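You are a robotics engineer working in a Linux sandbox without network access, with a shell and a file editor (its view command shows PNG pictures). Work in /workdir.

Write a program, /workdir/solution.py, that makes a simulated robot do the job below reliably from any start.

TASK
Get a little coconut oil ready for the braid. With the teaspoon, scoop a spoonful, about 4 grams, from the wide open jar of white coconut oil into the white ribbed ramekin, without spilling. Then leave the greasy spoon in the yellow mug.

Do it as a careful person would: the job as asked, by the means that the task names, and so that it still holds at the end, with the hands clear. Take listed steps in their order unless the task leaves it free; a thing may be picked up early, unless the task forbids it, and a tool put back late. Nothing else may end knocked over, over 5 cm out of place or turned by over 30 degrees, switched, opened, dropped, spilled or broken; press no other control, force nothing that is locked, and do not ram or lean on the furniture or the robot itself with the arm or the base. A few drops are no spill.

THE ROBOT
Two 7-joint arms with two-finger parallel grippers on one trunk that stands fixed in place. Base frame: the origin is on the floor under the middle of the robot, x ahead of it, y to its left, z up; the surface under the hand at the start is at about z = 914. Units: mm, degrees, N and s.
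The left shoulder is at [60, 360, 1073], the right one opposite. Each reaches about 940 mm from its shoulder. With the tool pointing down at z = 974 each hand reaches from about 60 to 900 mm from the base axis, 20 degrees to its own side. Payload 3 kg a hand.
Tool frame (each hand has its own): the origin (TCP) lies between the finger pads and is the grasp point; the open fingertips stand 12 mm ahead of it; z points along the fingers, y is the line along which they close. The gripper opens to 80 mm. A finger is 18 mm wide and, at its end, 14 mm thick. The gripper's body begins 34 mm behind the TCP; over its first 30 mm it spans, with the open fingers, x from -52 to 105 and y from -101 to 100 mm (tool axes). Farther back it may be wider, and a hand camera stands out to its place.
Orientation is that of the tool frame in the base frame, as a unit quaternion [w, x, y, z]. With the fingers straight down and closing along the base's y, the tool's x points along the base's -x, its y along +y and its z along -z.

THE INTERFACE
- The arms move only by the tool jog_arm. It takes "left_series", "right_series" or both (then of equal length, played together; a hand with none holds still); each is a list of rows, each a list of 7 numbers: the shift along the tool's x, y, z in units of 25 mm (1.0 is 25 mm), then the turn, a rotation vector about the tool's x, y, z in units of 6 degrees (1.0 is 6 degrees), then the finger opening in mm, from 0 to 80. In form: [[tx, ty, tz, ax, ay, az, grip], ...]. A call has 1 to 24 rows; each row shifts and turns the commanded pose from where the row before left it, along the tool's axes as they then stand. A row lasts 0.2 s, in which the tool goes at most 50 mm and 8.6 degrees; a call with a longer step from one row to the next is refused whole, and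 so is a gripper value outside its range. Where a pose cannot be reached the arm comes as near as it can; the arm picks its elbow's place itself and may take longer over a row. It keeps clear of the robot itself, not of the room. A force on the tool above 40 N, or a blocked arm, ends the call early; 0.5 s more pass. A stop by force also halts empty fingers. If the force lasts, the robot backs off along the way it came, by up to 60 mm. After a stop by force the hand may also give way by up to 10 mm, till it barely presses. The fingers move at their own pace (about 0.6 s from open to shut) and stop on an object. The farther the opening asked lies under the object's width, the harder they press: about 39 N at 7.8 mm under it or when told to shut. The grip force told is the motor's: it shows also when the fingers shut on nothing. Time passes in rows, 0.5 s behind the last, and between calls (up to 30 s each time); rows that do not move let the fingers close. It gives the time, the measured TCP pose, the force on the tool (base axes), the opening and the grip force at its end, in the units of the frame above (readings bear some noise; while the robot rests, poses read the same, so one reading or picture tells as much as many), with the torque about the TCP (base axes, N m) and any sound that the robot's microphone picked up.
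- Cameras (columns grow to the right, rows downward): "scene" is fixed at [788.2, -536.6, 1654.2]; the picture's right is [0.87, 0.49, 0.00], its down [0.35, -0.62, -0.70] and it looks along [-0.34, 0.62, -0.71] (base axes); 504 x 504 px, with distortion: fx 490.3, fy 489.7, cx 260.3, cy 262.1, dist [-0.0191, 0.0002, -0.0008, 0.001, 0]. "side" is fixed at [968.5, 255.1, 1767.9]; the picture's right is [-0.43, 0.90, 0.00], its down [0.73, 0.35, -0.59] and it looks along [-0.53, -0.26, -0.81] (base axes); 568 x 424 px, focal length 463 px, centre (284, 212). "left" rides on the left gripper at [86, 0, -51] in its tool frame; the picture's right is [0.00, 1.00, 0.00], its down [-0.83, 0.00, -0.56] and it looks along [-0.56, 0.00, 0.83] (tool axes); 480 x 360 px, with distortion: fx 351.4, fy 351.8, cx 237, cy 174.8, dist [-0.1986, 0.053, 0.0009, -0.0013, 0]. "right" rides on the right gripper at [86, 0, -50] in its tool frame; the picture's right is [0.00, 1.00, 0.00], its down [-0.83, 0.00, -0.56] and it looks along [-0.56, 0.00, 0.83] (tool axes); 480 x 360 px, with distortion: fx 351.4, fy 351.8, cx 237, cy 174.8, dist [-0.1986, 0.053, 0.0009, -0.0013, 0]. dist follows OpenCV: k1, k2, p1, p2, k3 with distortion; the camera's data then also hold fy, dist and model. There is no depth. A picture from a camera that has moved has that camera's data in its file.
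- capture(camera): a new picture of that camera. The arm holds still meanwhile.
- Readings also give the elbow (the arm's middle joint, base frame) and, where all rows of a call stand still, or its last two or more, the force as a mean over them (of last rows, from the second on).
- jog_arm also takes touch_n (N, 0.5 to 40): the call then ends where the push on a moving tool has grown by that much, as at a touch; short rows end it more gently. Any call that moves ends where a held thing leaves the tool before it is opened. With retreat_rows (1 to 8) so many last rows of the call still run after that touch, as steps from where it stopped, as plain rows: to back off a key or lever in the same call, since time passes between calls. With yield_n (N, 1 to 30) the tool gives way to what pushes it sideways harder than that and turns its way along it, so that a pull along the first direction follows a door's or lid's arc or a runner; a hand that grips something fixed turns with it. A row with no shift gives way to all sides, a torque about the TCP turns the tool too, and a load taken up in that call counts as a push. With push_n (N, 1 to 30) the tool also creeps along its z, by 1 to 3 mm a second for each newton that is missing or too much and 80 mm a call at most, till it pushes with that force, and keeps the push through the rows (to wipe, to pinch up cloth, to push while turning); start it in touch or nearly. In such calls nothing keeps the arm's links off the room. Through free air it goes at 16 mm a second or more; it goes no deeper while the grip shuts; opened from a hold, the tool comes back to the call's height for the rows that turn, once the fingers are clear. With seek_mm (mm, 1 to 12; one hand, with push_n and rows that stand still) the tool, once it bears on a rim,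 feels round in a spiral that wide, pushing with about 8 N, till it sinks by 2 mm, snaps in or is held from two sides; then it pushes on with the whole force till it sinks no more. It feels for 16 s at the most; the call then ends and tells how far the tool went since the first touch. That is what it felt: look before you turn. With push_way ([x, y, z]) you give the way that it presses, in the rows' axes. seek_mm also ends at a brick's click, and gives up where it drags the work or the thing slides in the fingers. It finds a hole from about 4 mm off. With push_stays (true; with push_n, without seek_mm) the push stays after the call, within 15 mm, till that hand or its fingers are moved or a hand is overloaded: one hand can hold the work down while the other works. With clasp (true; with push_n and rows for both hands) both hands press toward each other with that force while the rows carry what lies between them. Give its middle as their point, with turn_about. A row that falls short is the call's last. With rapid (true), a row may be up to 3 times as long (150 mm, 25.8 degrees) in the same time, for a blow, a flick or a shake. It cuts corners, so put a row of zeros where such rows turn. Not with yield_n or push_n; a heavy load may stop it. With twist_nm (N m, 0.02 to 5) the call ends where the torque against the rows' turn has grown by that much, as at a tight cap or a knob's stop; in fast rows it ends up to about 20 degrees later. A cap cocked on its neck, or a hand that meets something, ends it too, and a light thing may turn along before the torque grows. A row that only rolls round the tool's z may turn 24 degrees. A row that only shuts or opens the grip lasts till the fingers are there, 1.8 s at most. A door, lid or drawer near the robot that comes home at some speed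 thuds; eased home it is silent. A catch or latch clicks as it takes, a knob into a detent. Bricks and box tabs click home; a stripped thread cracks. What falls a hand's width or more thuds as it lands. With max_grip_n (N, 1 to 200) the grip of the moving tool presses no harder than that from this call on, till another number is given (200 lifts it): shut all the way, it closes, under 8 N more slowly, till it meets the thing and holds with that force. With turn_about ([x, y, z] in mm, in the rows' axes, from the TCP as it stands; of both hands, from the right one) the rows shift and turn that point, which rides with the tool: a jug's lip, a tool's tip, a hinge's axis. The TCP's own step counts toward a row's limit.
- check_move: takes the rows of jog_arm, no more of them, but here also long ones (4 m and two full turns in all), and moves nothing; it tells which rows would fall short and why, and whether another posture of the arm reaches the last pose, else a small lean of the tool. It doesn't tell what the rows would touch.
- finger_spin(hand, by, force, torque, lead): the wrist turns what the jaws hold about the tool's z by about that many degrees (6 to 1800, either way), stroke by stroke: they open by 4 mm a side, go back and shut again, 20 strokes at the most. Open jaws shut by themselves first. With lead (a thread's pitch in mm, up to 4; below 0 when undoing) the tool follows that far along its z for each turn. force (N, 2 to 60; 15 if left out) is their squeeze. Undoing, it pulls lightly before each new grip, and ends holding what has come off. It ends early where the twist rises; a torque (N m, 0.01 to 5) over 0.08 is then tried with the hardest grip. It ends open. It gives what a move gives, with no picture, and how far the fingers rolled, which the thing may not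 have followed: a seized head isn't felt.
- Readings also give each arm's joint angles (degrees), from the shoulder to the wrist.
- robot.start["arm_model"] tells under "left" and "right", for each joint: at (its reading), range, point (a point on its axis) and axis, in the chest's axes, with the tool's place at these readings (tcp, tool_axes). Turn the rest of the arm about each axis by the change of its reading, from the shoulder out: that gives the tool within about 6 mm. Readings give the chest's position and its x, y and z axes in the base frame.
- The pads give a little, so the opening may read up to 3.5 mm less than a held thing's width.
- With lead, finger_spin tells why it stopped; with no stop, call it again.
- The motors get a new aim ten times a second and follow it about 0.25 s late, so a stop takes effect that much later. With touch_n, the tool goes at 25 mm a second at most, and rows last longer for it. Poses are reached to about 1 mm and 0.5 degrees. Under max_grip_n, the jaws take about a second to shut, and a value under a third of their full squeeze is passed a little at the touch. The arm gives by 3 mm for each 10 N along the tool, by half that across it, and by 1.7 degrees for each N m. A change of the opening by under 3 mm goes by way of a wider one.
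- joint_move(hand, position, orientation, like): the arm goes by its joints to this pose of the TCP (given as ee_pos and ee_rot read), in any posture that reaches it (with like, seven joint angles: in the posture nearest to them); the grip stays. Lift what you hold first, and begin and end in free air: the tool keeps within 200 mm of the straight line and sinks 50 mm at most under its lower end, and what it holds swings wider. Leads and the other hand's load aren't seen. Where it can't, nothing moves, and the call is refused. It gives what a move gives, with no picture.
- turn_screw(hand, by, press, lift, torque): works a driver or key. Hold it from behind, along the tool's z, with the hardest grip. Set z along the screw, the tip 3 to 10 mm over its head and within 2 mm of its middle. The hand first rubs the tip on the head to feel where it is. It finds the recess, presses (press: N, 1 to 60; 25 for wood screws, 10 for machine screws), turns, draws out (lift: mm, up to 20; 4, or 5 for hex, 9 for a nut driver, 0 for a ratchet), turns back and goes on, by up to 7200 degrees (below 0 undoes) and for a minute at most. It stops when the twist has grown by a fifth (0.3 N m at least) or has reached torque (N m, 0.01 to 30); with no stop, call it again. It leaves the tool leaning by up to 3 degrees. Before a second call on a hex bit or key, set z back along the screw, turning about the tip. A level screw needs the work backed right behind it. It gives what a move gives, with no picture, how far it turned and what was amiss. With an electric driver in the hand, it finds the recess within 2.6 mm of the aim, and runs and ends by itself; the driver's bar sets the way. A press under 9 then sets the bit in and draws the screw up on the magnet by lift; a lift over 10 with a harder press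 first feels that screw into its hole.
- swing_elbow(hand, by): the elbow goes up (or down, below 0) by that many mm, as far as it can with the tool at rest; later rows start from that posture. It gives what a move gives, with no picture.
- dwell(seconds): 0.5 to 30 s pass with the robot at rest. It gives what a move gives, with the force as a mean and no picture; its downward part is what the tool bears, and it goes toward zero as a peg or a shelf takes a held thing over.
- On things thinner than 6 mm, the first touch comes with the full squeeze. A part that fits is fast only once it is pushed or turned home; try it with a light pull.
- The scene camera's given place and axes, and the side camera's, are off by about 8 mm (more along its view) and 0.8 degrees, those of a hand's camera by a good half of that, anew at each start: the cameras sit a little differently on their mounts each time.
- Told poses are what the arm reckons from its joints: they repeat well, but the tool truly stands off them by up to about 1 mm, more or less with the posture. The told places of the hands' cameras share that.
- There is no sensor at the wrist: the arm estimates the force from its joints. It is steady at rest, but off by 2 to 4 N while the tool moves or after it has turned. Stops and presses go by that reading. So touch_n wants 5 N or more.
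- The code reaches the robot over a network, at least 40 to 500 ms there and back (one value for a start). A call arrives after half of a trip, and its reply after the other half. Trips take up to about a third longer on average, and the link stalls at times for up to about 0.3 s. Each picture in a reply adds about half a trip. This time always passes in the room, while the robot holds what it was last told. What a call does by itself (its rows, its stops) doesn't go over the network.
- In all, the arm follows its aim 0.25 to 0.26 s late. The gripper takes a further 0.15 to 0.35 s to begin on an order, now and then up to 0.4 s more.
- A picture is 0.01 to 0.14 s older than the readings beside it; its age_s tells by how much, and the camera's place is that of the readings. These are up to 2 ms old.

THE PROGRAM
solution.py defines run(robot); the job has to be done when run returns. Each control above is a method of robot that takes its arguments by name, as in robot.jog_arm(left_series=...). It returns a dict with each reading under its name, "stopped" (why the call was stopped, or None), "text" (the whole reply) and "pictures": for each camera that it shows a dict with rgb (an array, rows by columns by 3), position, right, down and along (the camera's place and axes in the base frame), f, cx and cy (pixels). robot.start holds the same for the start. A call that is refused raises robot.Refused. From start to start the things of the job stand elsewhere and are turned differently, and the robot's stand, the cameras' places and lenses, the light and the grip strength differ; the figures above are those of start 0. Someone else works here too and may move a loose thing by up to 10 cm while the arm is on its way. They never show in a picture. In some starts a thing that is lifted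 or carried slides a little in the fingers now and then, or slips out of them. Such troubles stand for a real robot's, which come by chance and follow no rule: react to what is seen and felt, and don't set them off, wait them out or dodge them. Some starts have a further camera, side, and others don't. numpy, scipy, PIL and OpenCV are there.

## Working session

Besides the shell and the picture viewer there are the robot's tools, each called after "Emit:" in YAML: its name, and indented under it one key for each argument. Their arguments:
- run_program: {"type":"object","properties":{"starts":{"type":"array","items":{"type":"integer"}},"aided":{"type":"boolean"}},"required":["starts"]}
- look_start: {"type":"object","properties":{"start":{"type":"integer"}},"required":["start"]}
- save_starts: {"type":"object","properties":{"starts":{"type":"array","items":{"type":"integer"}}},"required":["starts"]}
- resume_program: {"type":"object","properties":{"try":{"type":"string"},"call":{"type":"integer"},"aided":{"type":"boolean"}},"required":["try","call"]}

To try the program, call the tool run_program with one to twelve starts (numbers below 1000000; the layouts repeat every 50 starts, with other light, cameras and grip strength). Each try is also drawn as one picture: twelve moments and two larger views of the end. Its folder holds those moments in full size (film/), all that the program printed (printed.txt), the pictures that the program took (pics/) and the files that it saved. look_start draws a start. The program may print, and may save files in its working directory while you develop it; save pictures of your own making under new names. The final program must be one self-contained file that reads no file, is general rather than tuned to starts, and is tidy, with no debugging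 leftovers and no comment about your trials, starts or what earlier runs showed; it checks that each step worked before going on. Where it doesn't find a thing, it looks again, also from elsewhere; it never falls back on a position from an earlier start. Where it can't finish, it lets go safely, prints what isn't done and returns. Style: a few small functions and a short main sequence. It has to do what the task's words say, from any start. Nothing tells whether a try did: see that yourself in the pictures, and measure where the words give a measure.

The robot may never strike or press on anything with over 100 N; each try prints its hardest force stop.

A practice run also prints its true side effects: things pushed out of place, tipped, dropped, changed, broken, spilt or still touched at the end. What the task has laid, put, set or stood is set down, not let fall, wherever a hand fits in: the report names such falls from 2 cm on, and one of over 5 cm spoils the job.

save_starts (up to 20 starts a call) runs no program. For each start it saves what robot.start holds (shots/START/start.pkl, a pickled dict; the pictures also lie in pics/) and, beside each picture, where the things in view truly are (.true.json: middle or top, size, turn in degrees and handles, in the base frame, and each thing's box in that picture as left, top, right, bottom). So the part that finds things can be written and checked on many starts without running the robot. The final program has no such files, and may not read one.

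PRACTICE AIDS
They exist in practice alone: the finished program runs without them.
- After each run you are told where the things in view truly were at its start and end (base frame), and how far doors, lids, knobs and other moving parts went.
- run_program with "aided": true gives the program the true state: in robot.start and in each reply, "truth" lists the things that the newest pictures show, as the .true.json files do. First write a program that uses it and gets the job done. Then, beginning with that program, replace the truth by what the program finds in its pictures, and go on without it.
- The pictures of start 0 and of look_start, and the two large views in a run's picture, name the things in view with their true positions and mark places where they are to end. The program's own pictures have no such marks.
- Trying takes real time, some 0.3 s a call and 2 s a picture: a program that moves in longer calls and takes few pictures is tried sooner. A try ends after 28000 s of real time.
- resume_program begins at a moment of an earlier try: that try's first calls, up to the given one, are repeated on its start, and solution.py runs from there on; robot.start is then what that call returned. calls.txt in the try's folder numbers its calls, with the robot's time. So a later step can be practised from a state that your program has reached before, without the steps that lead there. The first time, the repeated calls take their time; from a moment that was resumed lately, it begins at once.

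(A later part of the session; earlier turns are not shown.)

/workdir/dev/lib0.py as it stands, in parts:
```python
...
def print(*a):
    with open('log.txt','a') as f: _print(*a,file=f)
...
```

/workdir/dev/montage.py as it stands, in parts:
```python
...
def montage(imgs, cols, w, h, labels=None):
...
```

View /workdir/runs/044_start20/film.png

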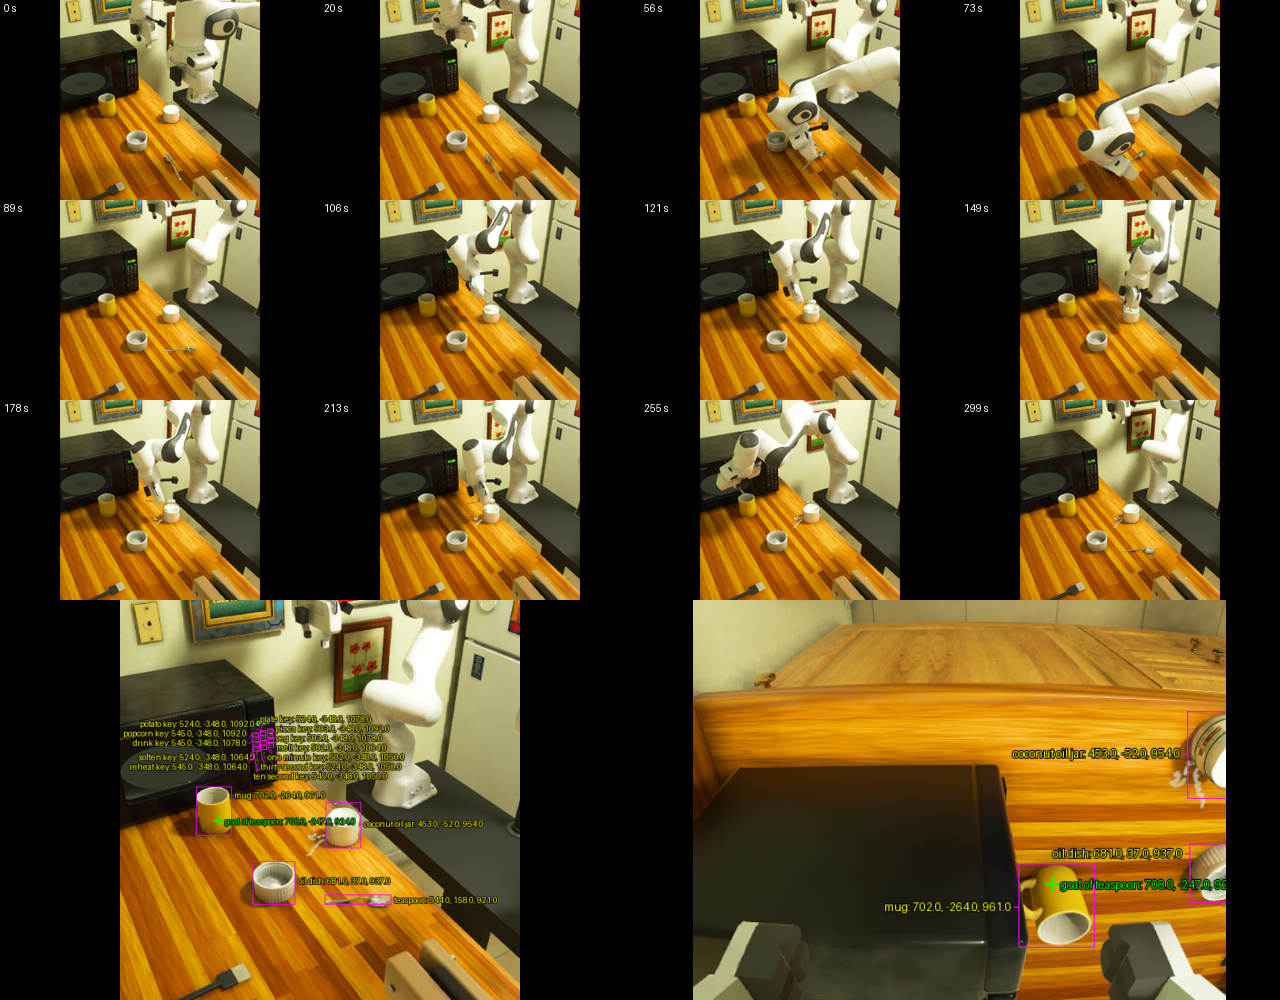

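```bash
cd /workdir && cut -c1-260 runs/044_start20/calls.txt | tail -90; ls runs/044_start20/pics | grep png | tr '\n' ' '
```

```text
81 123.4 s capture
82 123.6 s capture
83 124.3 s check_move
84 126.0 s jog_arm
85 130.6 s jog_arm
86 135.1 s jog_arm
87 139.7 s dwell
88 139.7 s capture
89 140.7 s check_move
90 142.1 s jog_arm
91 142.2 s capture
92 142.4 s capture
93 143.3 s check_move
94 145.0 s jog_arm
95 149.4 s jog_arm
96 153.7 s jog_arm
97 158.3 s dwell
98 158.3 s capture
99 159.4 s check_move
100 160.8 s jog_arm
101 160.8 s capture
102 161.2 s capture
103 162.2 s check_move
104 163.9 s jog_arm
105 168.3 s jog_arm
106 172.5 s jog_arm
107 177.0 s dwell
108 177.1 s capture
109 177.9 s check_move
110 179.2 s jog_arm
111 179.3 s capture
112 179.6 s capture
113 180.6 s check_move
114 182.5 s jog_arm
115 186.7 s jog_arm
116 190.6 s jog_arm
117 195.2 s dwell
118 195.2 s capture
119 196.4 s check_move
120 197.8 s jog_arm
121 197.8 s capture
122 198.2 s capture
123 199.1 s check_move
124 201.0 s jog_arm
125 205.0 s jog_arm
126 208.9 s jog_arm
127 213.5 s dwell
128 213.5 s capture
129 214.3 s check_move
130 218.0 s jog_arm
131 218.1 s capture
132 218.3 s capture
133 219.3 s check_move
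134 220.1 s swing_elbow
135 221.5 s jog_arm
136 226.5 s jog_arm
137 231.2 s jog_arm
138 236.0 s jog_arm
139 240.7 s jog_arm
140 240.8 s capture
141 243.1 s check_move
142 247.0 s jog_arm
143 248.0 s swing_elbow
144 251.9 s jog_arm
145 252.0 s capture
146 252.3 s check_move
147 253.2 s swing_elbow
148 255.3 s jog_arm
149 255.4 s capture
150 255.7 s capture
151 257.8 s swing_elbow
152 261.1 s jog_arm
153 264.5 s jog_arm
154 265.5 s jog_arm
155 265.7 s check_move
156 271.0 s jog_arm
157 271.1 s capture
158 271.4 s check_move
159 273.6 s jog_arm
160 273.6 s capture
161 273.9 s capture
162 278.5 s jog_arm
163 282.2 s jog_arm
164 283.2 s jog_arm
165 283.6 s check_move
166 289.1 s jog_arm
167 290.8 s jog_arm
168 292.0 s jog_arm
169 293.7 s jog_arm
170 298.7 s jog_arm
000_left.png 000_right.png 000_scene.png 000_side.png 004_left.png 008_left.png 011_left.png 016_right.png 019_right.png 023_right.png 028_left.png 031_left.png 042_left.png 046_left.png 050_left.png 052_left.png 058_left.png 073_right.png 076_right.png 085_right.png 086_right.png 095_right.png 098_right.png 099_right.png 107_right.png 110_right.png 111_right.png 119_right.png 122_right.png 123_right.png 130_right.png 134_right.png 135_right.png 142_right.png 145_right.png 146_right.png 154_right.png 157_right.png 158_right.png 168_right.png 173_right.png 178_right.png 179_right.png 187_right.png 190_right.png 191_right.png 
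```

```bash
cd /workdir && cat dev/montage.py dev/dn.py dev/mock.py dev/t43.py dev/build.sh
```

```text
import sys, pickle, numpy as np, cv2
def montage(imgs, cols, w, h, labels=None):
    rows=(len(imgs)+cols-1)//cols
    M=np.zeros((rows*h,cols*w,3),np.uint8)
    for i,im in enumerate(imgs):
        s=min(w/im.shape[1],h/im.shape[0])
        im=cv2.resize(im,None,fx=s,fy=s,interpolation=cv2.INTER_AREA if s<1 else cv2.INTER_CUBIC)[:h,:w].copy()
        if labels: cv2.putText(im,str(labels[i]),(4,16),0,0.55,(0,255,255),2)
        M[i//cols*h:i//cols*h+im.shape[0],i%cols*w:i%cols*w+im.shape[1]]=im
    return M
if __name__=='__main__':
    cam=sys.argv[1]; ids=[int(a) for a in sys.argv[3:]]
    ims=[];lab=[]
    for i in ids:
        s=pickle.load(open(f'shots/{i}/start.pkl','rb'))
        if cam in s['pictures']: ims.append(s['pictures'][cam]['rgb'][...,::-1]); lab.append(i)
    cv2.imwrite(sys.argv[2],montage(ims,4,480,400,lab))
import sys,cv2,pickle
sys.path.insert(0,'dev')
from montage import montage
cols=int(sys.argv[1]); sc=float(sys.argv[2]); ims=[];lab=[]
for a in sys.argv[3:]:
    d,r=a.split(':'); R=[[int(x) for x in p.split('-')] for p in r.split(',')]; d='runs/'+d.replace('_','_start')
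    for e in pickle.load(open(d+'/data.pkl','rb')):
        if any(p[0]<=e['n']<=p[-1] for p in R): ims.append(e['pic']['rgb'][...,::-1]); lab.append(a.split(':')[0]+f" {e['n']} "+e['tag'])
cv2.imwrite('tmp/m.png',montage(ims,cols,int(480*sc),int(360*sc),lab))
"""kinematic mock with perfect perception, for the logic and the planner"""
import sys,pickle,glob,json,traceback
exec(''.join(open(f).read() for f in sorted(glob.glob('src/*.py'))))
np.set_printoptions(precision=0,suppress=True,linewidth=200)
S0=pickle.load(open('shots/0/start.pkl','rb'))
class Refused(Exception): pass
class FakeView:
    def __init__(s,*a): pass
    def set_mount(s,m): pass
View=FakeView
camera_mount=lambda *a:None; aligned_mount=lambda *a:None
fit_vessel=lambda views,v,g:(W['c'][v],0.8); microwave_front=lambda v:W['mw']
def fit_spoon(*a,**k): return Spoon(0.8,np.r_[W['spoon'][:2],914,W['spoon'][3],0,0],None)
fit_propped=lambda views,v,c:Spoon(0.6,W['spoon'].copy(),v)
fit_oval=lambda v,p,reach:13. if reach>25 else 10.7*(np.linalg.norm(p[:2]-W['c'][JAR])<40)
def refit_spoon(v,s):
    p=s.copy(); p[:2]=W['spoon'][:2]; p[3]=s[3]+wrap(W['spoon'][3]-s[3]); return Spoon((0.9 if W['flipped'] else 0.8) if face_down(s)==W['flipped'] else 0.4,p,None)
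fit_hold=lambda v,h,hold:(hold,0.7)
class Robot:
    Refused=Refused
    def __init__(s): s.start=dict(S0); s.st=dict(S0); s.n=0; s.rows=0
    def capture(s,camera): return {'pictures':{camera:None}}
    def dwell(s,**k): return s.st
    def go(s,kw,move):
        side='left' if 'left_series' in kw else 'right'; rows=kw[side+'_series']; arm=W['cook'].arms[side=='right']
        if not 1<=len(rows)<=24: raise Refused('rows')
        p=np.array(s.st[side+'_ee_pos']); R=Rotation.from_quat(np.roll(s.st[side+'_ee_rot'],-1)); short=False; q7=s.st[side+'_joint angles'][6]
        for r in np.array(rows):
            if move and (np.linalg.norm(r[:3])>2 or np.linalg.norm(r[3:6])*6>8.6): raise Refused('long')
            p=p+R.apply(r[:3]*25); R=R*Rotation.from_rotvec(r[3:6]*6,degrees=True)
            pose=np.r_[p,Rotation.from_matrix(R.as_matrix()*[1,-1,-1]).as_euler('ZXY',degrees=True)[[0,2,1]]]; po=arm.posture(pose); po=Posture(po.hand,*[x[0] for x in po[1:]])
            if po.span>724: short=True
            if move:
                W['gap']=min(W['gap'],W['room'].gap(po.hand)); W['fore']=min(W.get('fore',999),W['room'].gap(forearm_balls(po.elbow,po.wrist))); W['span']=max(W['span'],po.span); W['bend']=min(W['bend'],po.bend)
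                q7+=wrap(po.twist-45-q7); W['twist']=max(W['twist'],abs(q7+45))
        if not move: return {side+' hand would fall short':1} if short else {}
        s.rows+=len(rows)+4; g=rows[-1][6]
        s.st=dict(s.st,**{side+'_ee_pos':p,side+'_ee_rot':np.roll(R.as_quat(),1),side+'_width':max(g,6) if arm.hold else g,side+'_joint angles':[0]*6+[q7],'stopped':None,side+'_elbow':po.elbow})
        if arm.hold: W['spoon']=arm.hold.spoon(pose)
        if kw.get('max_grip_n',200)<10:
            W['flipped']=False; W['spoon']=pose_with(spoon_line(-45),np.r_[pose[:2],917],pose[3]+180,0.); W['spoon'][2]=914
        return s.st
    def jog_arm(s,**kw): return s.go(kw,True)
    def check_move(s,**kw): return s.go(kw,False)
_i=Cook.__init__
def i(c,r): W['cook']=c; _i(c,r)
Cook.__init__=i
for n in ('grasp','lay_down','turn_over','drag_clear'):
    if hasattr(Cook,n):
        def w(c,*a,f=getattr(Cook,n),n=n): W['log']+=n[0]+c.arm.side[0].upper()+' '; return f(c,*a)
        setattr(Cook,n,w)
def layout(k):
    T={}
    for f in glob.glob(f'shots/{k}/pics/*.true.json'):
        for t in json.load(open(f))['things']: T[t['name']]=t
    c={JAR:np.array(T['coconut oil jar']['centre'][:2]),RAMEKIN:np.array(T['oil dish']['centre'][:2]),MUG:np.array(T['mug']['centre'][:2])-18.5*direction(float(T['mug']['yaw']))[:2]}
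    mw=[t['centre'][1] for n,t in T.items() if ' key' in n]
    return dict(c=c,mw=mw[0] if mw else -398,spoon=np.r_[T['teaspoon']['centre'][:2],914,T['teaspoon']['yaw'],0,0],flipped=False)
def trial(L,name):
    global W
    W=dict(L,gap=99,span=0,twist=0,bend=180,log=''); W['room']=Room(); W['room'].centres=dict(L['c']); W['room'].microwave=L['mw']; r=Robot()
    try: run(r)
    except Exception: traceback.print_exc()
    print(name,W['log'],W['cook'].arm.side,f"gap {W['gap']:.0f} fore {W['fore']:.0f} span {W['span']:.0f} twist {W['twist']:.0f} bend {W['bend']:.0f} t {r.rows*0.2:.0f}",flush=True)
if __name__=='__main__':
    for k in sys.argv[2:]: trial(dict(layout(int(k)),flipped=sys.argv[1]=='f'),k)
import sys; mode=sys.argv[1]
s=open('dev/mock.py').read().replace("__name__=='__main__'","False")
if mode=='neck': s=s.replace("sorted(glob.glob('src/*.py'))))","sorted(glob.glob('src/*.py'))).replace('(-12, -30, -45, -58)','(8, -12, -30, -45, -58)'))",1)
exec(s)
rng=np.random.default_rng(0); res={'moved':[], 'slip':[]}
for k in range(20):
    L=layout(k); W=dict(L); c=Cook(Robot()); c.room.centres=dict(L['c']); c.room.microwave=L['mw']+6; c.arm=c.arms[1]; c.jolted=True
    laid=min(c.free_places(c.arm),key=lambda x:x[0]+0.1*np.linalg.norm(x[1][:2]-L['spoon'][:2])-0.1*np.linalg.norm(x[1][:2]-c.arm.pose[:2]))[1]
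    for i in range(40):
        if i%2: kind='moved'; p=(L['spoon'] if i%4==1 else laid).copy(); p[:2]+=rng.uniform(40,100)*direction(rng.uniform(0,360))[:2]; p[3]+=rng.uniform(-25,25)
        else: kind='slip'; p=laid.copy(); goal=L['c'][JAR]-30*direction(p[3])[:2]; d=np.linalg.norm(goal-p[:2]); p[:2]+=min(rng.uniform(0,190),d)*unit(goal-p[:2])+rng.normal(0,12,2); p[3]+=rng.normal(0,25)
        if c.room.gap(spoon_balls(p),tight=True)<-4: continue
        c.spoon=Spoon(1,p,None); e=min(a.least_effort(c.grasps(a.sign<0)) for a in c.arms)
        res[kind].append(np.isfinite(e))
        if not np.isfinite(e): print(k,kind,p[:4],{v.name:(np.r_[x,914]-p[:3])@axes(p)[:,:2] for v,x in L['c'].items() if np.linalg.norm(x-p[:2])<190})
print(mode,{k:(sum(v),len(v)) for k,v in res.items()})
#!/bin/bash
cd /workdir; if [ "$1" = final ]; then cat src/*.py > solution.py; else cat src/*.py dev/peek.py dev/dbg1.py > solution.py; fi
```

```bash
cd /workdir && python - <<'E'
import sys,glob,os
sys.path.insert(0,'dev')
import cv2,numpy as np
fs=sorted(glob.glob('runs/044_start20/pics/*_right.png'))
fs=[f for f in fs if 85<=int(os.path.basename(f)[:3])<=173]
ims=[]
for f in fs:
    im=cv2.resize(cv2.imread(f),(400,300)); cv2.putText(im,os.path.basename(f)[:3],(5,20),0,0.7,(0,255,0),2); ims.append(im)
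while len(ims)%5: ims.append(np.zeros_like(ims[0]))
cv2.imwrite('tmp/m.png',np.vstack([np.hstack(ims[i:i+5]) for i in range(0,len(ims),5)]))
E
```

```text
(no output)
```

View /workdir/tmp/m.png

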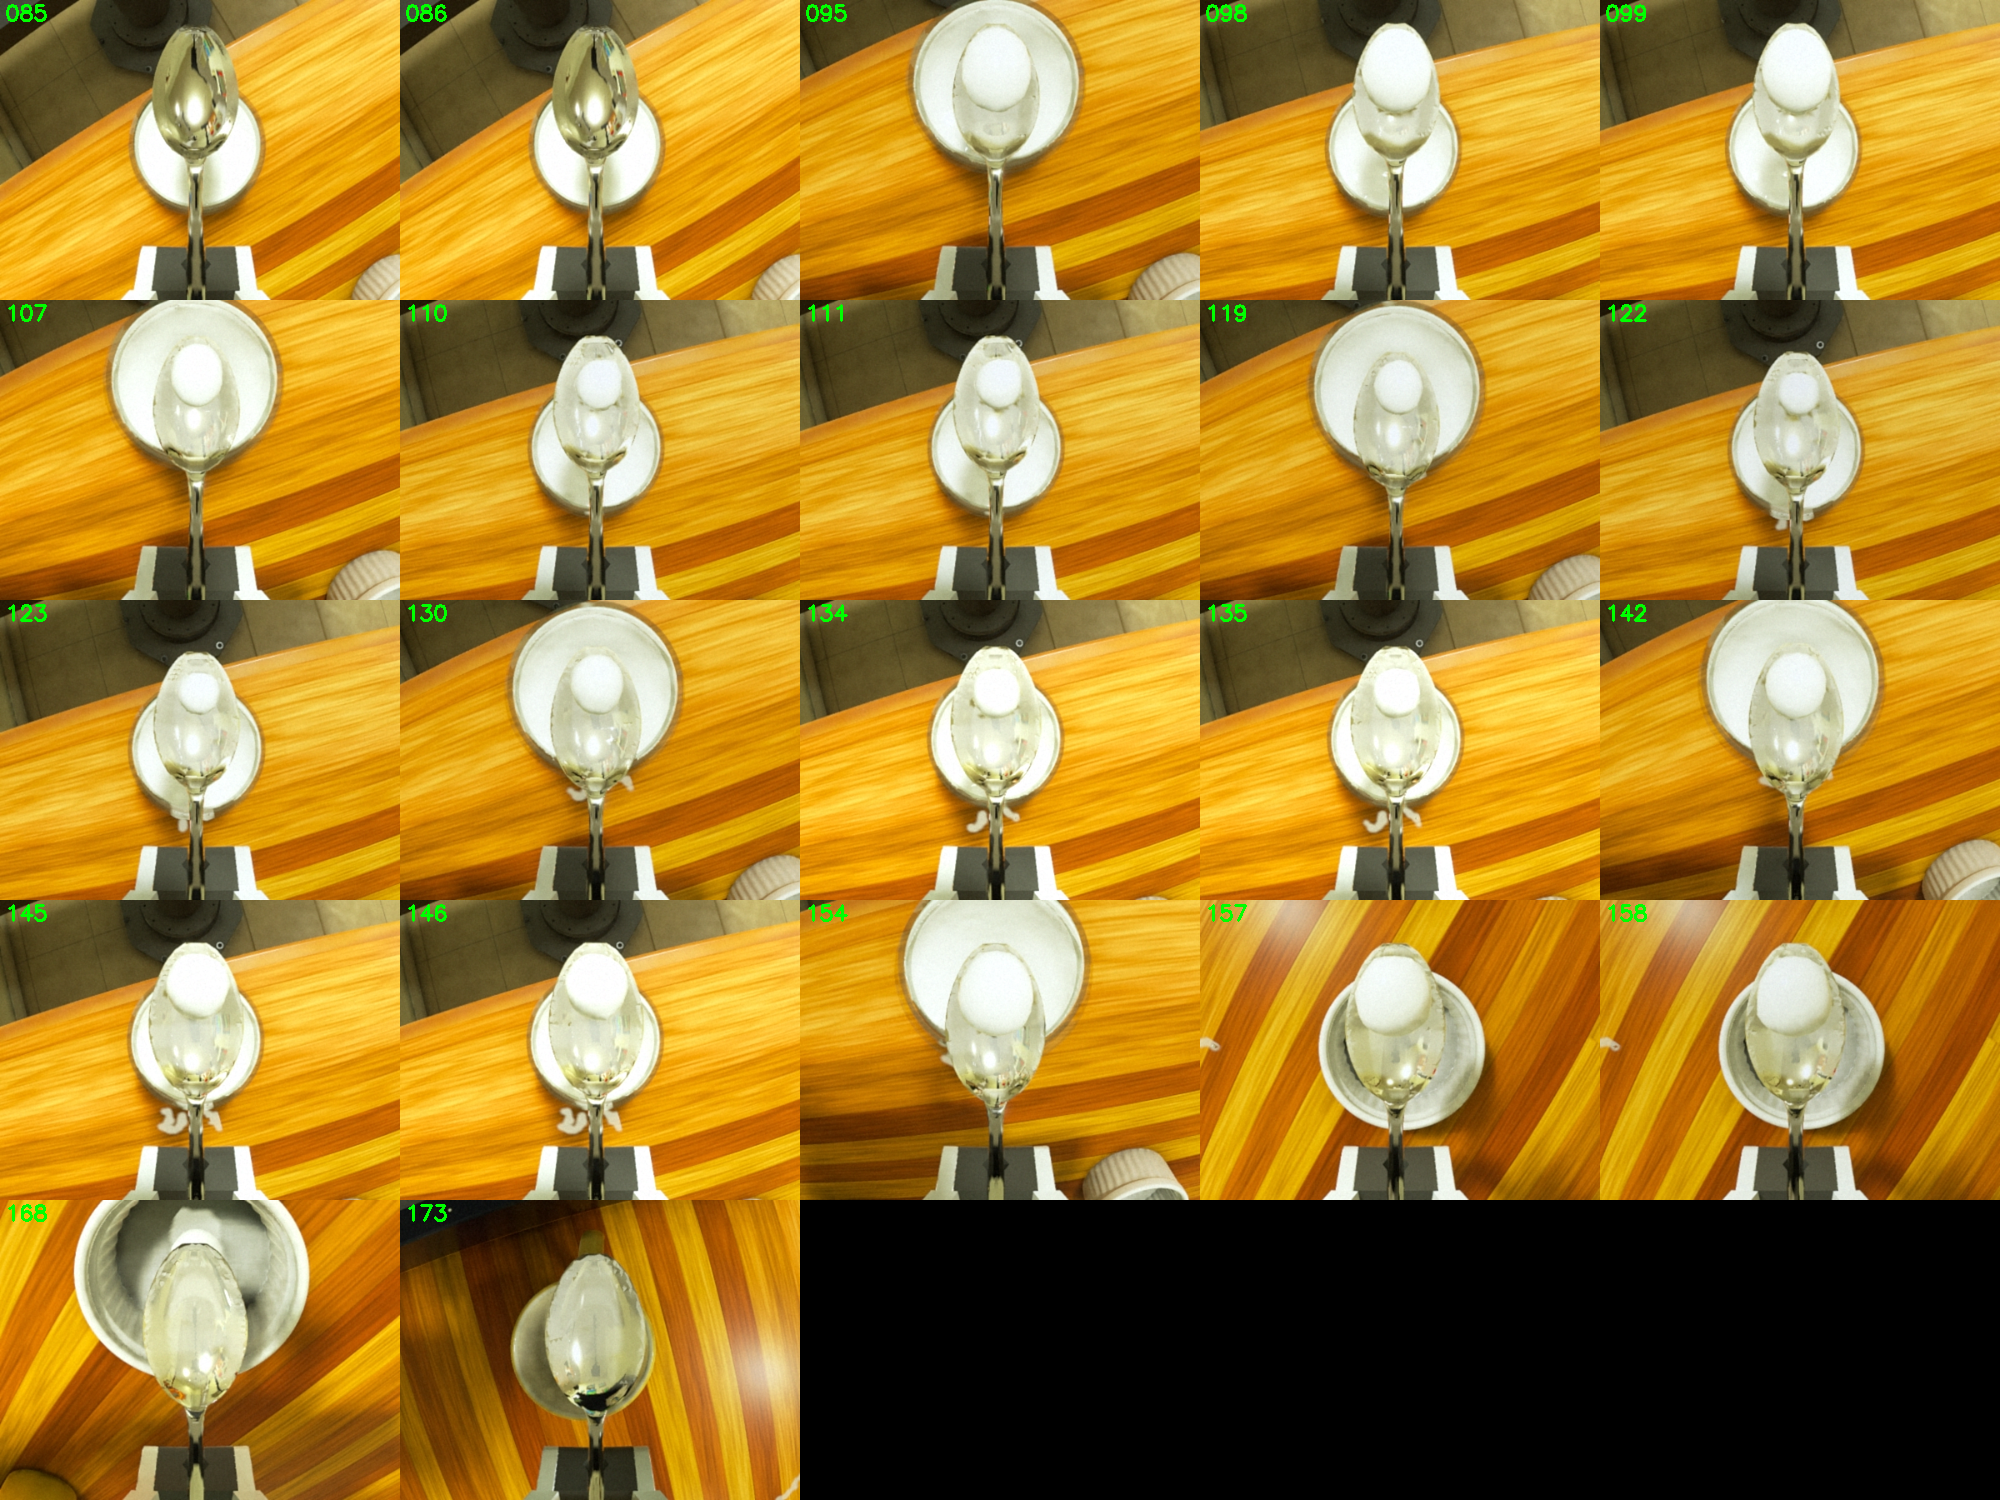

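```bash
cd /workdir && cat > dev/pm.py <<'E'
"""montage of a run's own pictures: cols scale run:lo-hi ..."""
import sys,glob,os,cv2
sys.path.insert(0,'dev')
from montage import montage
cols=int(sys.argv[1]); sc=float(sys.argv[2]); ims=[];lab=[]
for a in sys.argv[3:]:
    d,r=a.split(':'); fs=sorted(f for f in glob.glob('runs/'+d.replace('_','_start')+'/pics/*.png') if not os.path.basename(f).startswith('000'))
    if r.startswith('last'): fs=fs[-int(r[4:]):]
    else:
        R=[[int(x) for x in p.split('-')] for p in r.split(',')]
        fs=[f for f in fs if any(p[0]<=int(os.path.basename(f)[:3])<=p[-1] for p in R)]
    for f in fs: ims.append(cv2.imread(f)); lab.append(d+' '+os.path.basename(f)[:5])
cv2.imwrite('tmp/m.png',montage(ims,cols,int(480*sc),int(360*sc),lab))
E
cat > dev/ends.py <<'E'
import sys,glob,cv2
sys.path.insert(0,'dev')
from montage import montage
ds=sorted(sum((glob.glob(f'runs/{a}*') for a in sys.argv[1:]),[]))
ims=[cv2.imread(sorted(glob.glob(d+'/film/11_*.png'))[-1]) for d in ds]
print(ims[0].shape)
ims=[im[:,(im.shape[1]-im.shape[0])//2:][:,:im.shape[0]][im.shape[0]//4:] for im in ims]
cv2.imwrite('tmp/e.png',montage(ims,3,660,495,[d[5:] for d in ds]))
E
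python dev/ends.py 044; python dev/pm.py 7 0.58 044_24:20-400; grep -c dwell runs/044*/calls.txt
```

```text
(400, 640, 3)
runs/044_start20/calls.txt:6
runs/044_start21/calls.txt:4
runs/044_start22/calls.txt:1
runs/044_start23/calls.txt:1
runs/044_start24/calls.txt:5
runs/044_start25/calls.txt:2
runs/044_start26/calls.txt:3
runs/044_start27/calls.txt:1
runs/044_start28/calls.txt:2
runs/044_start29/calls.txt:3
```

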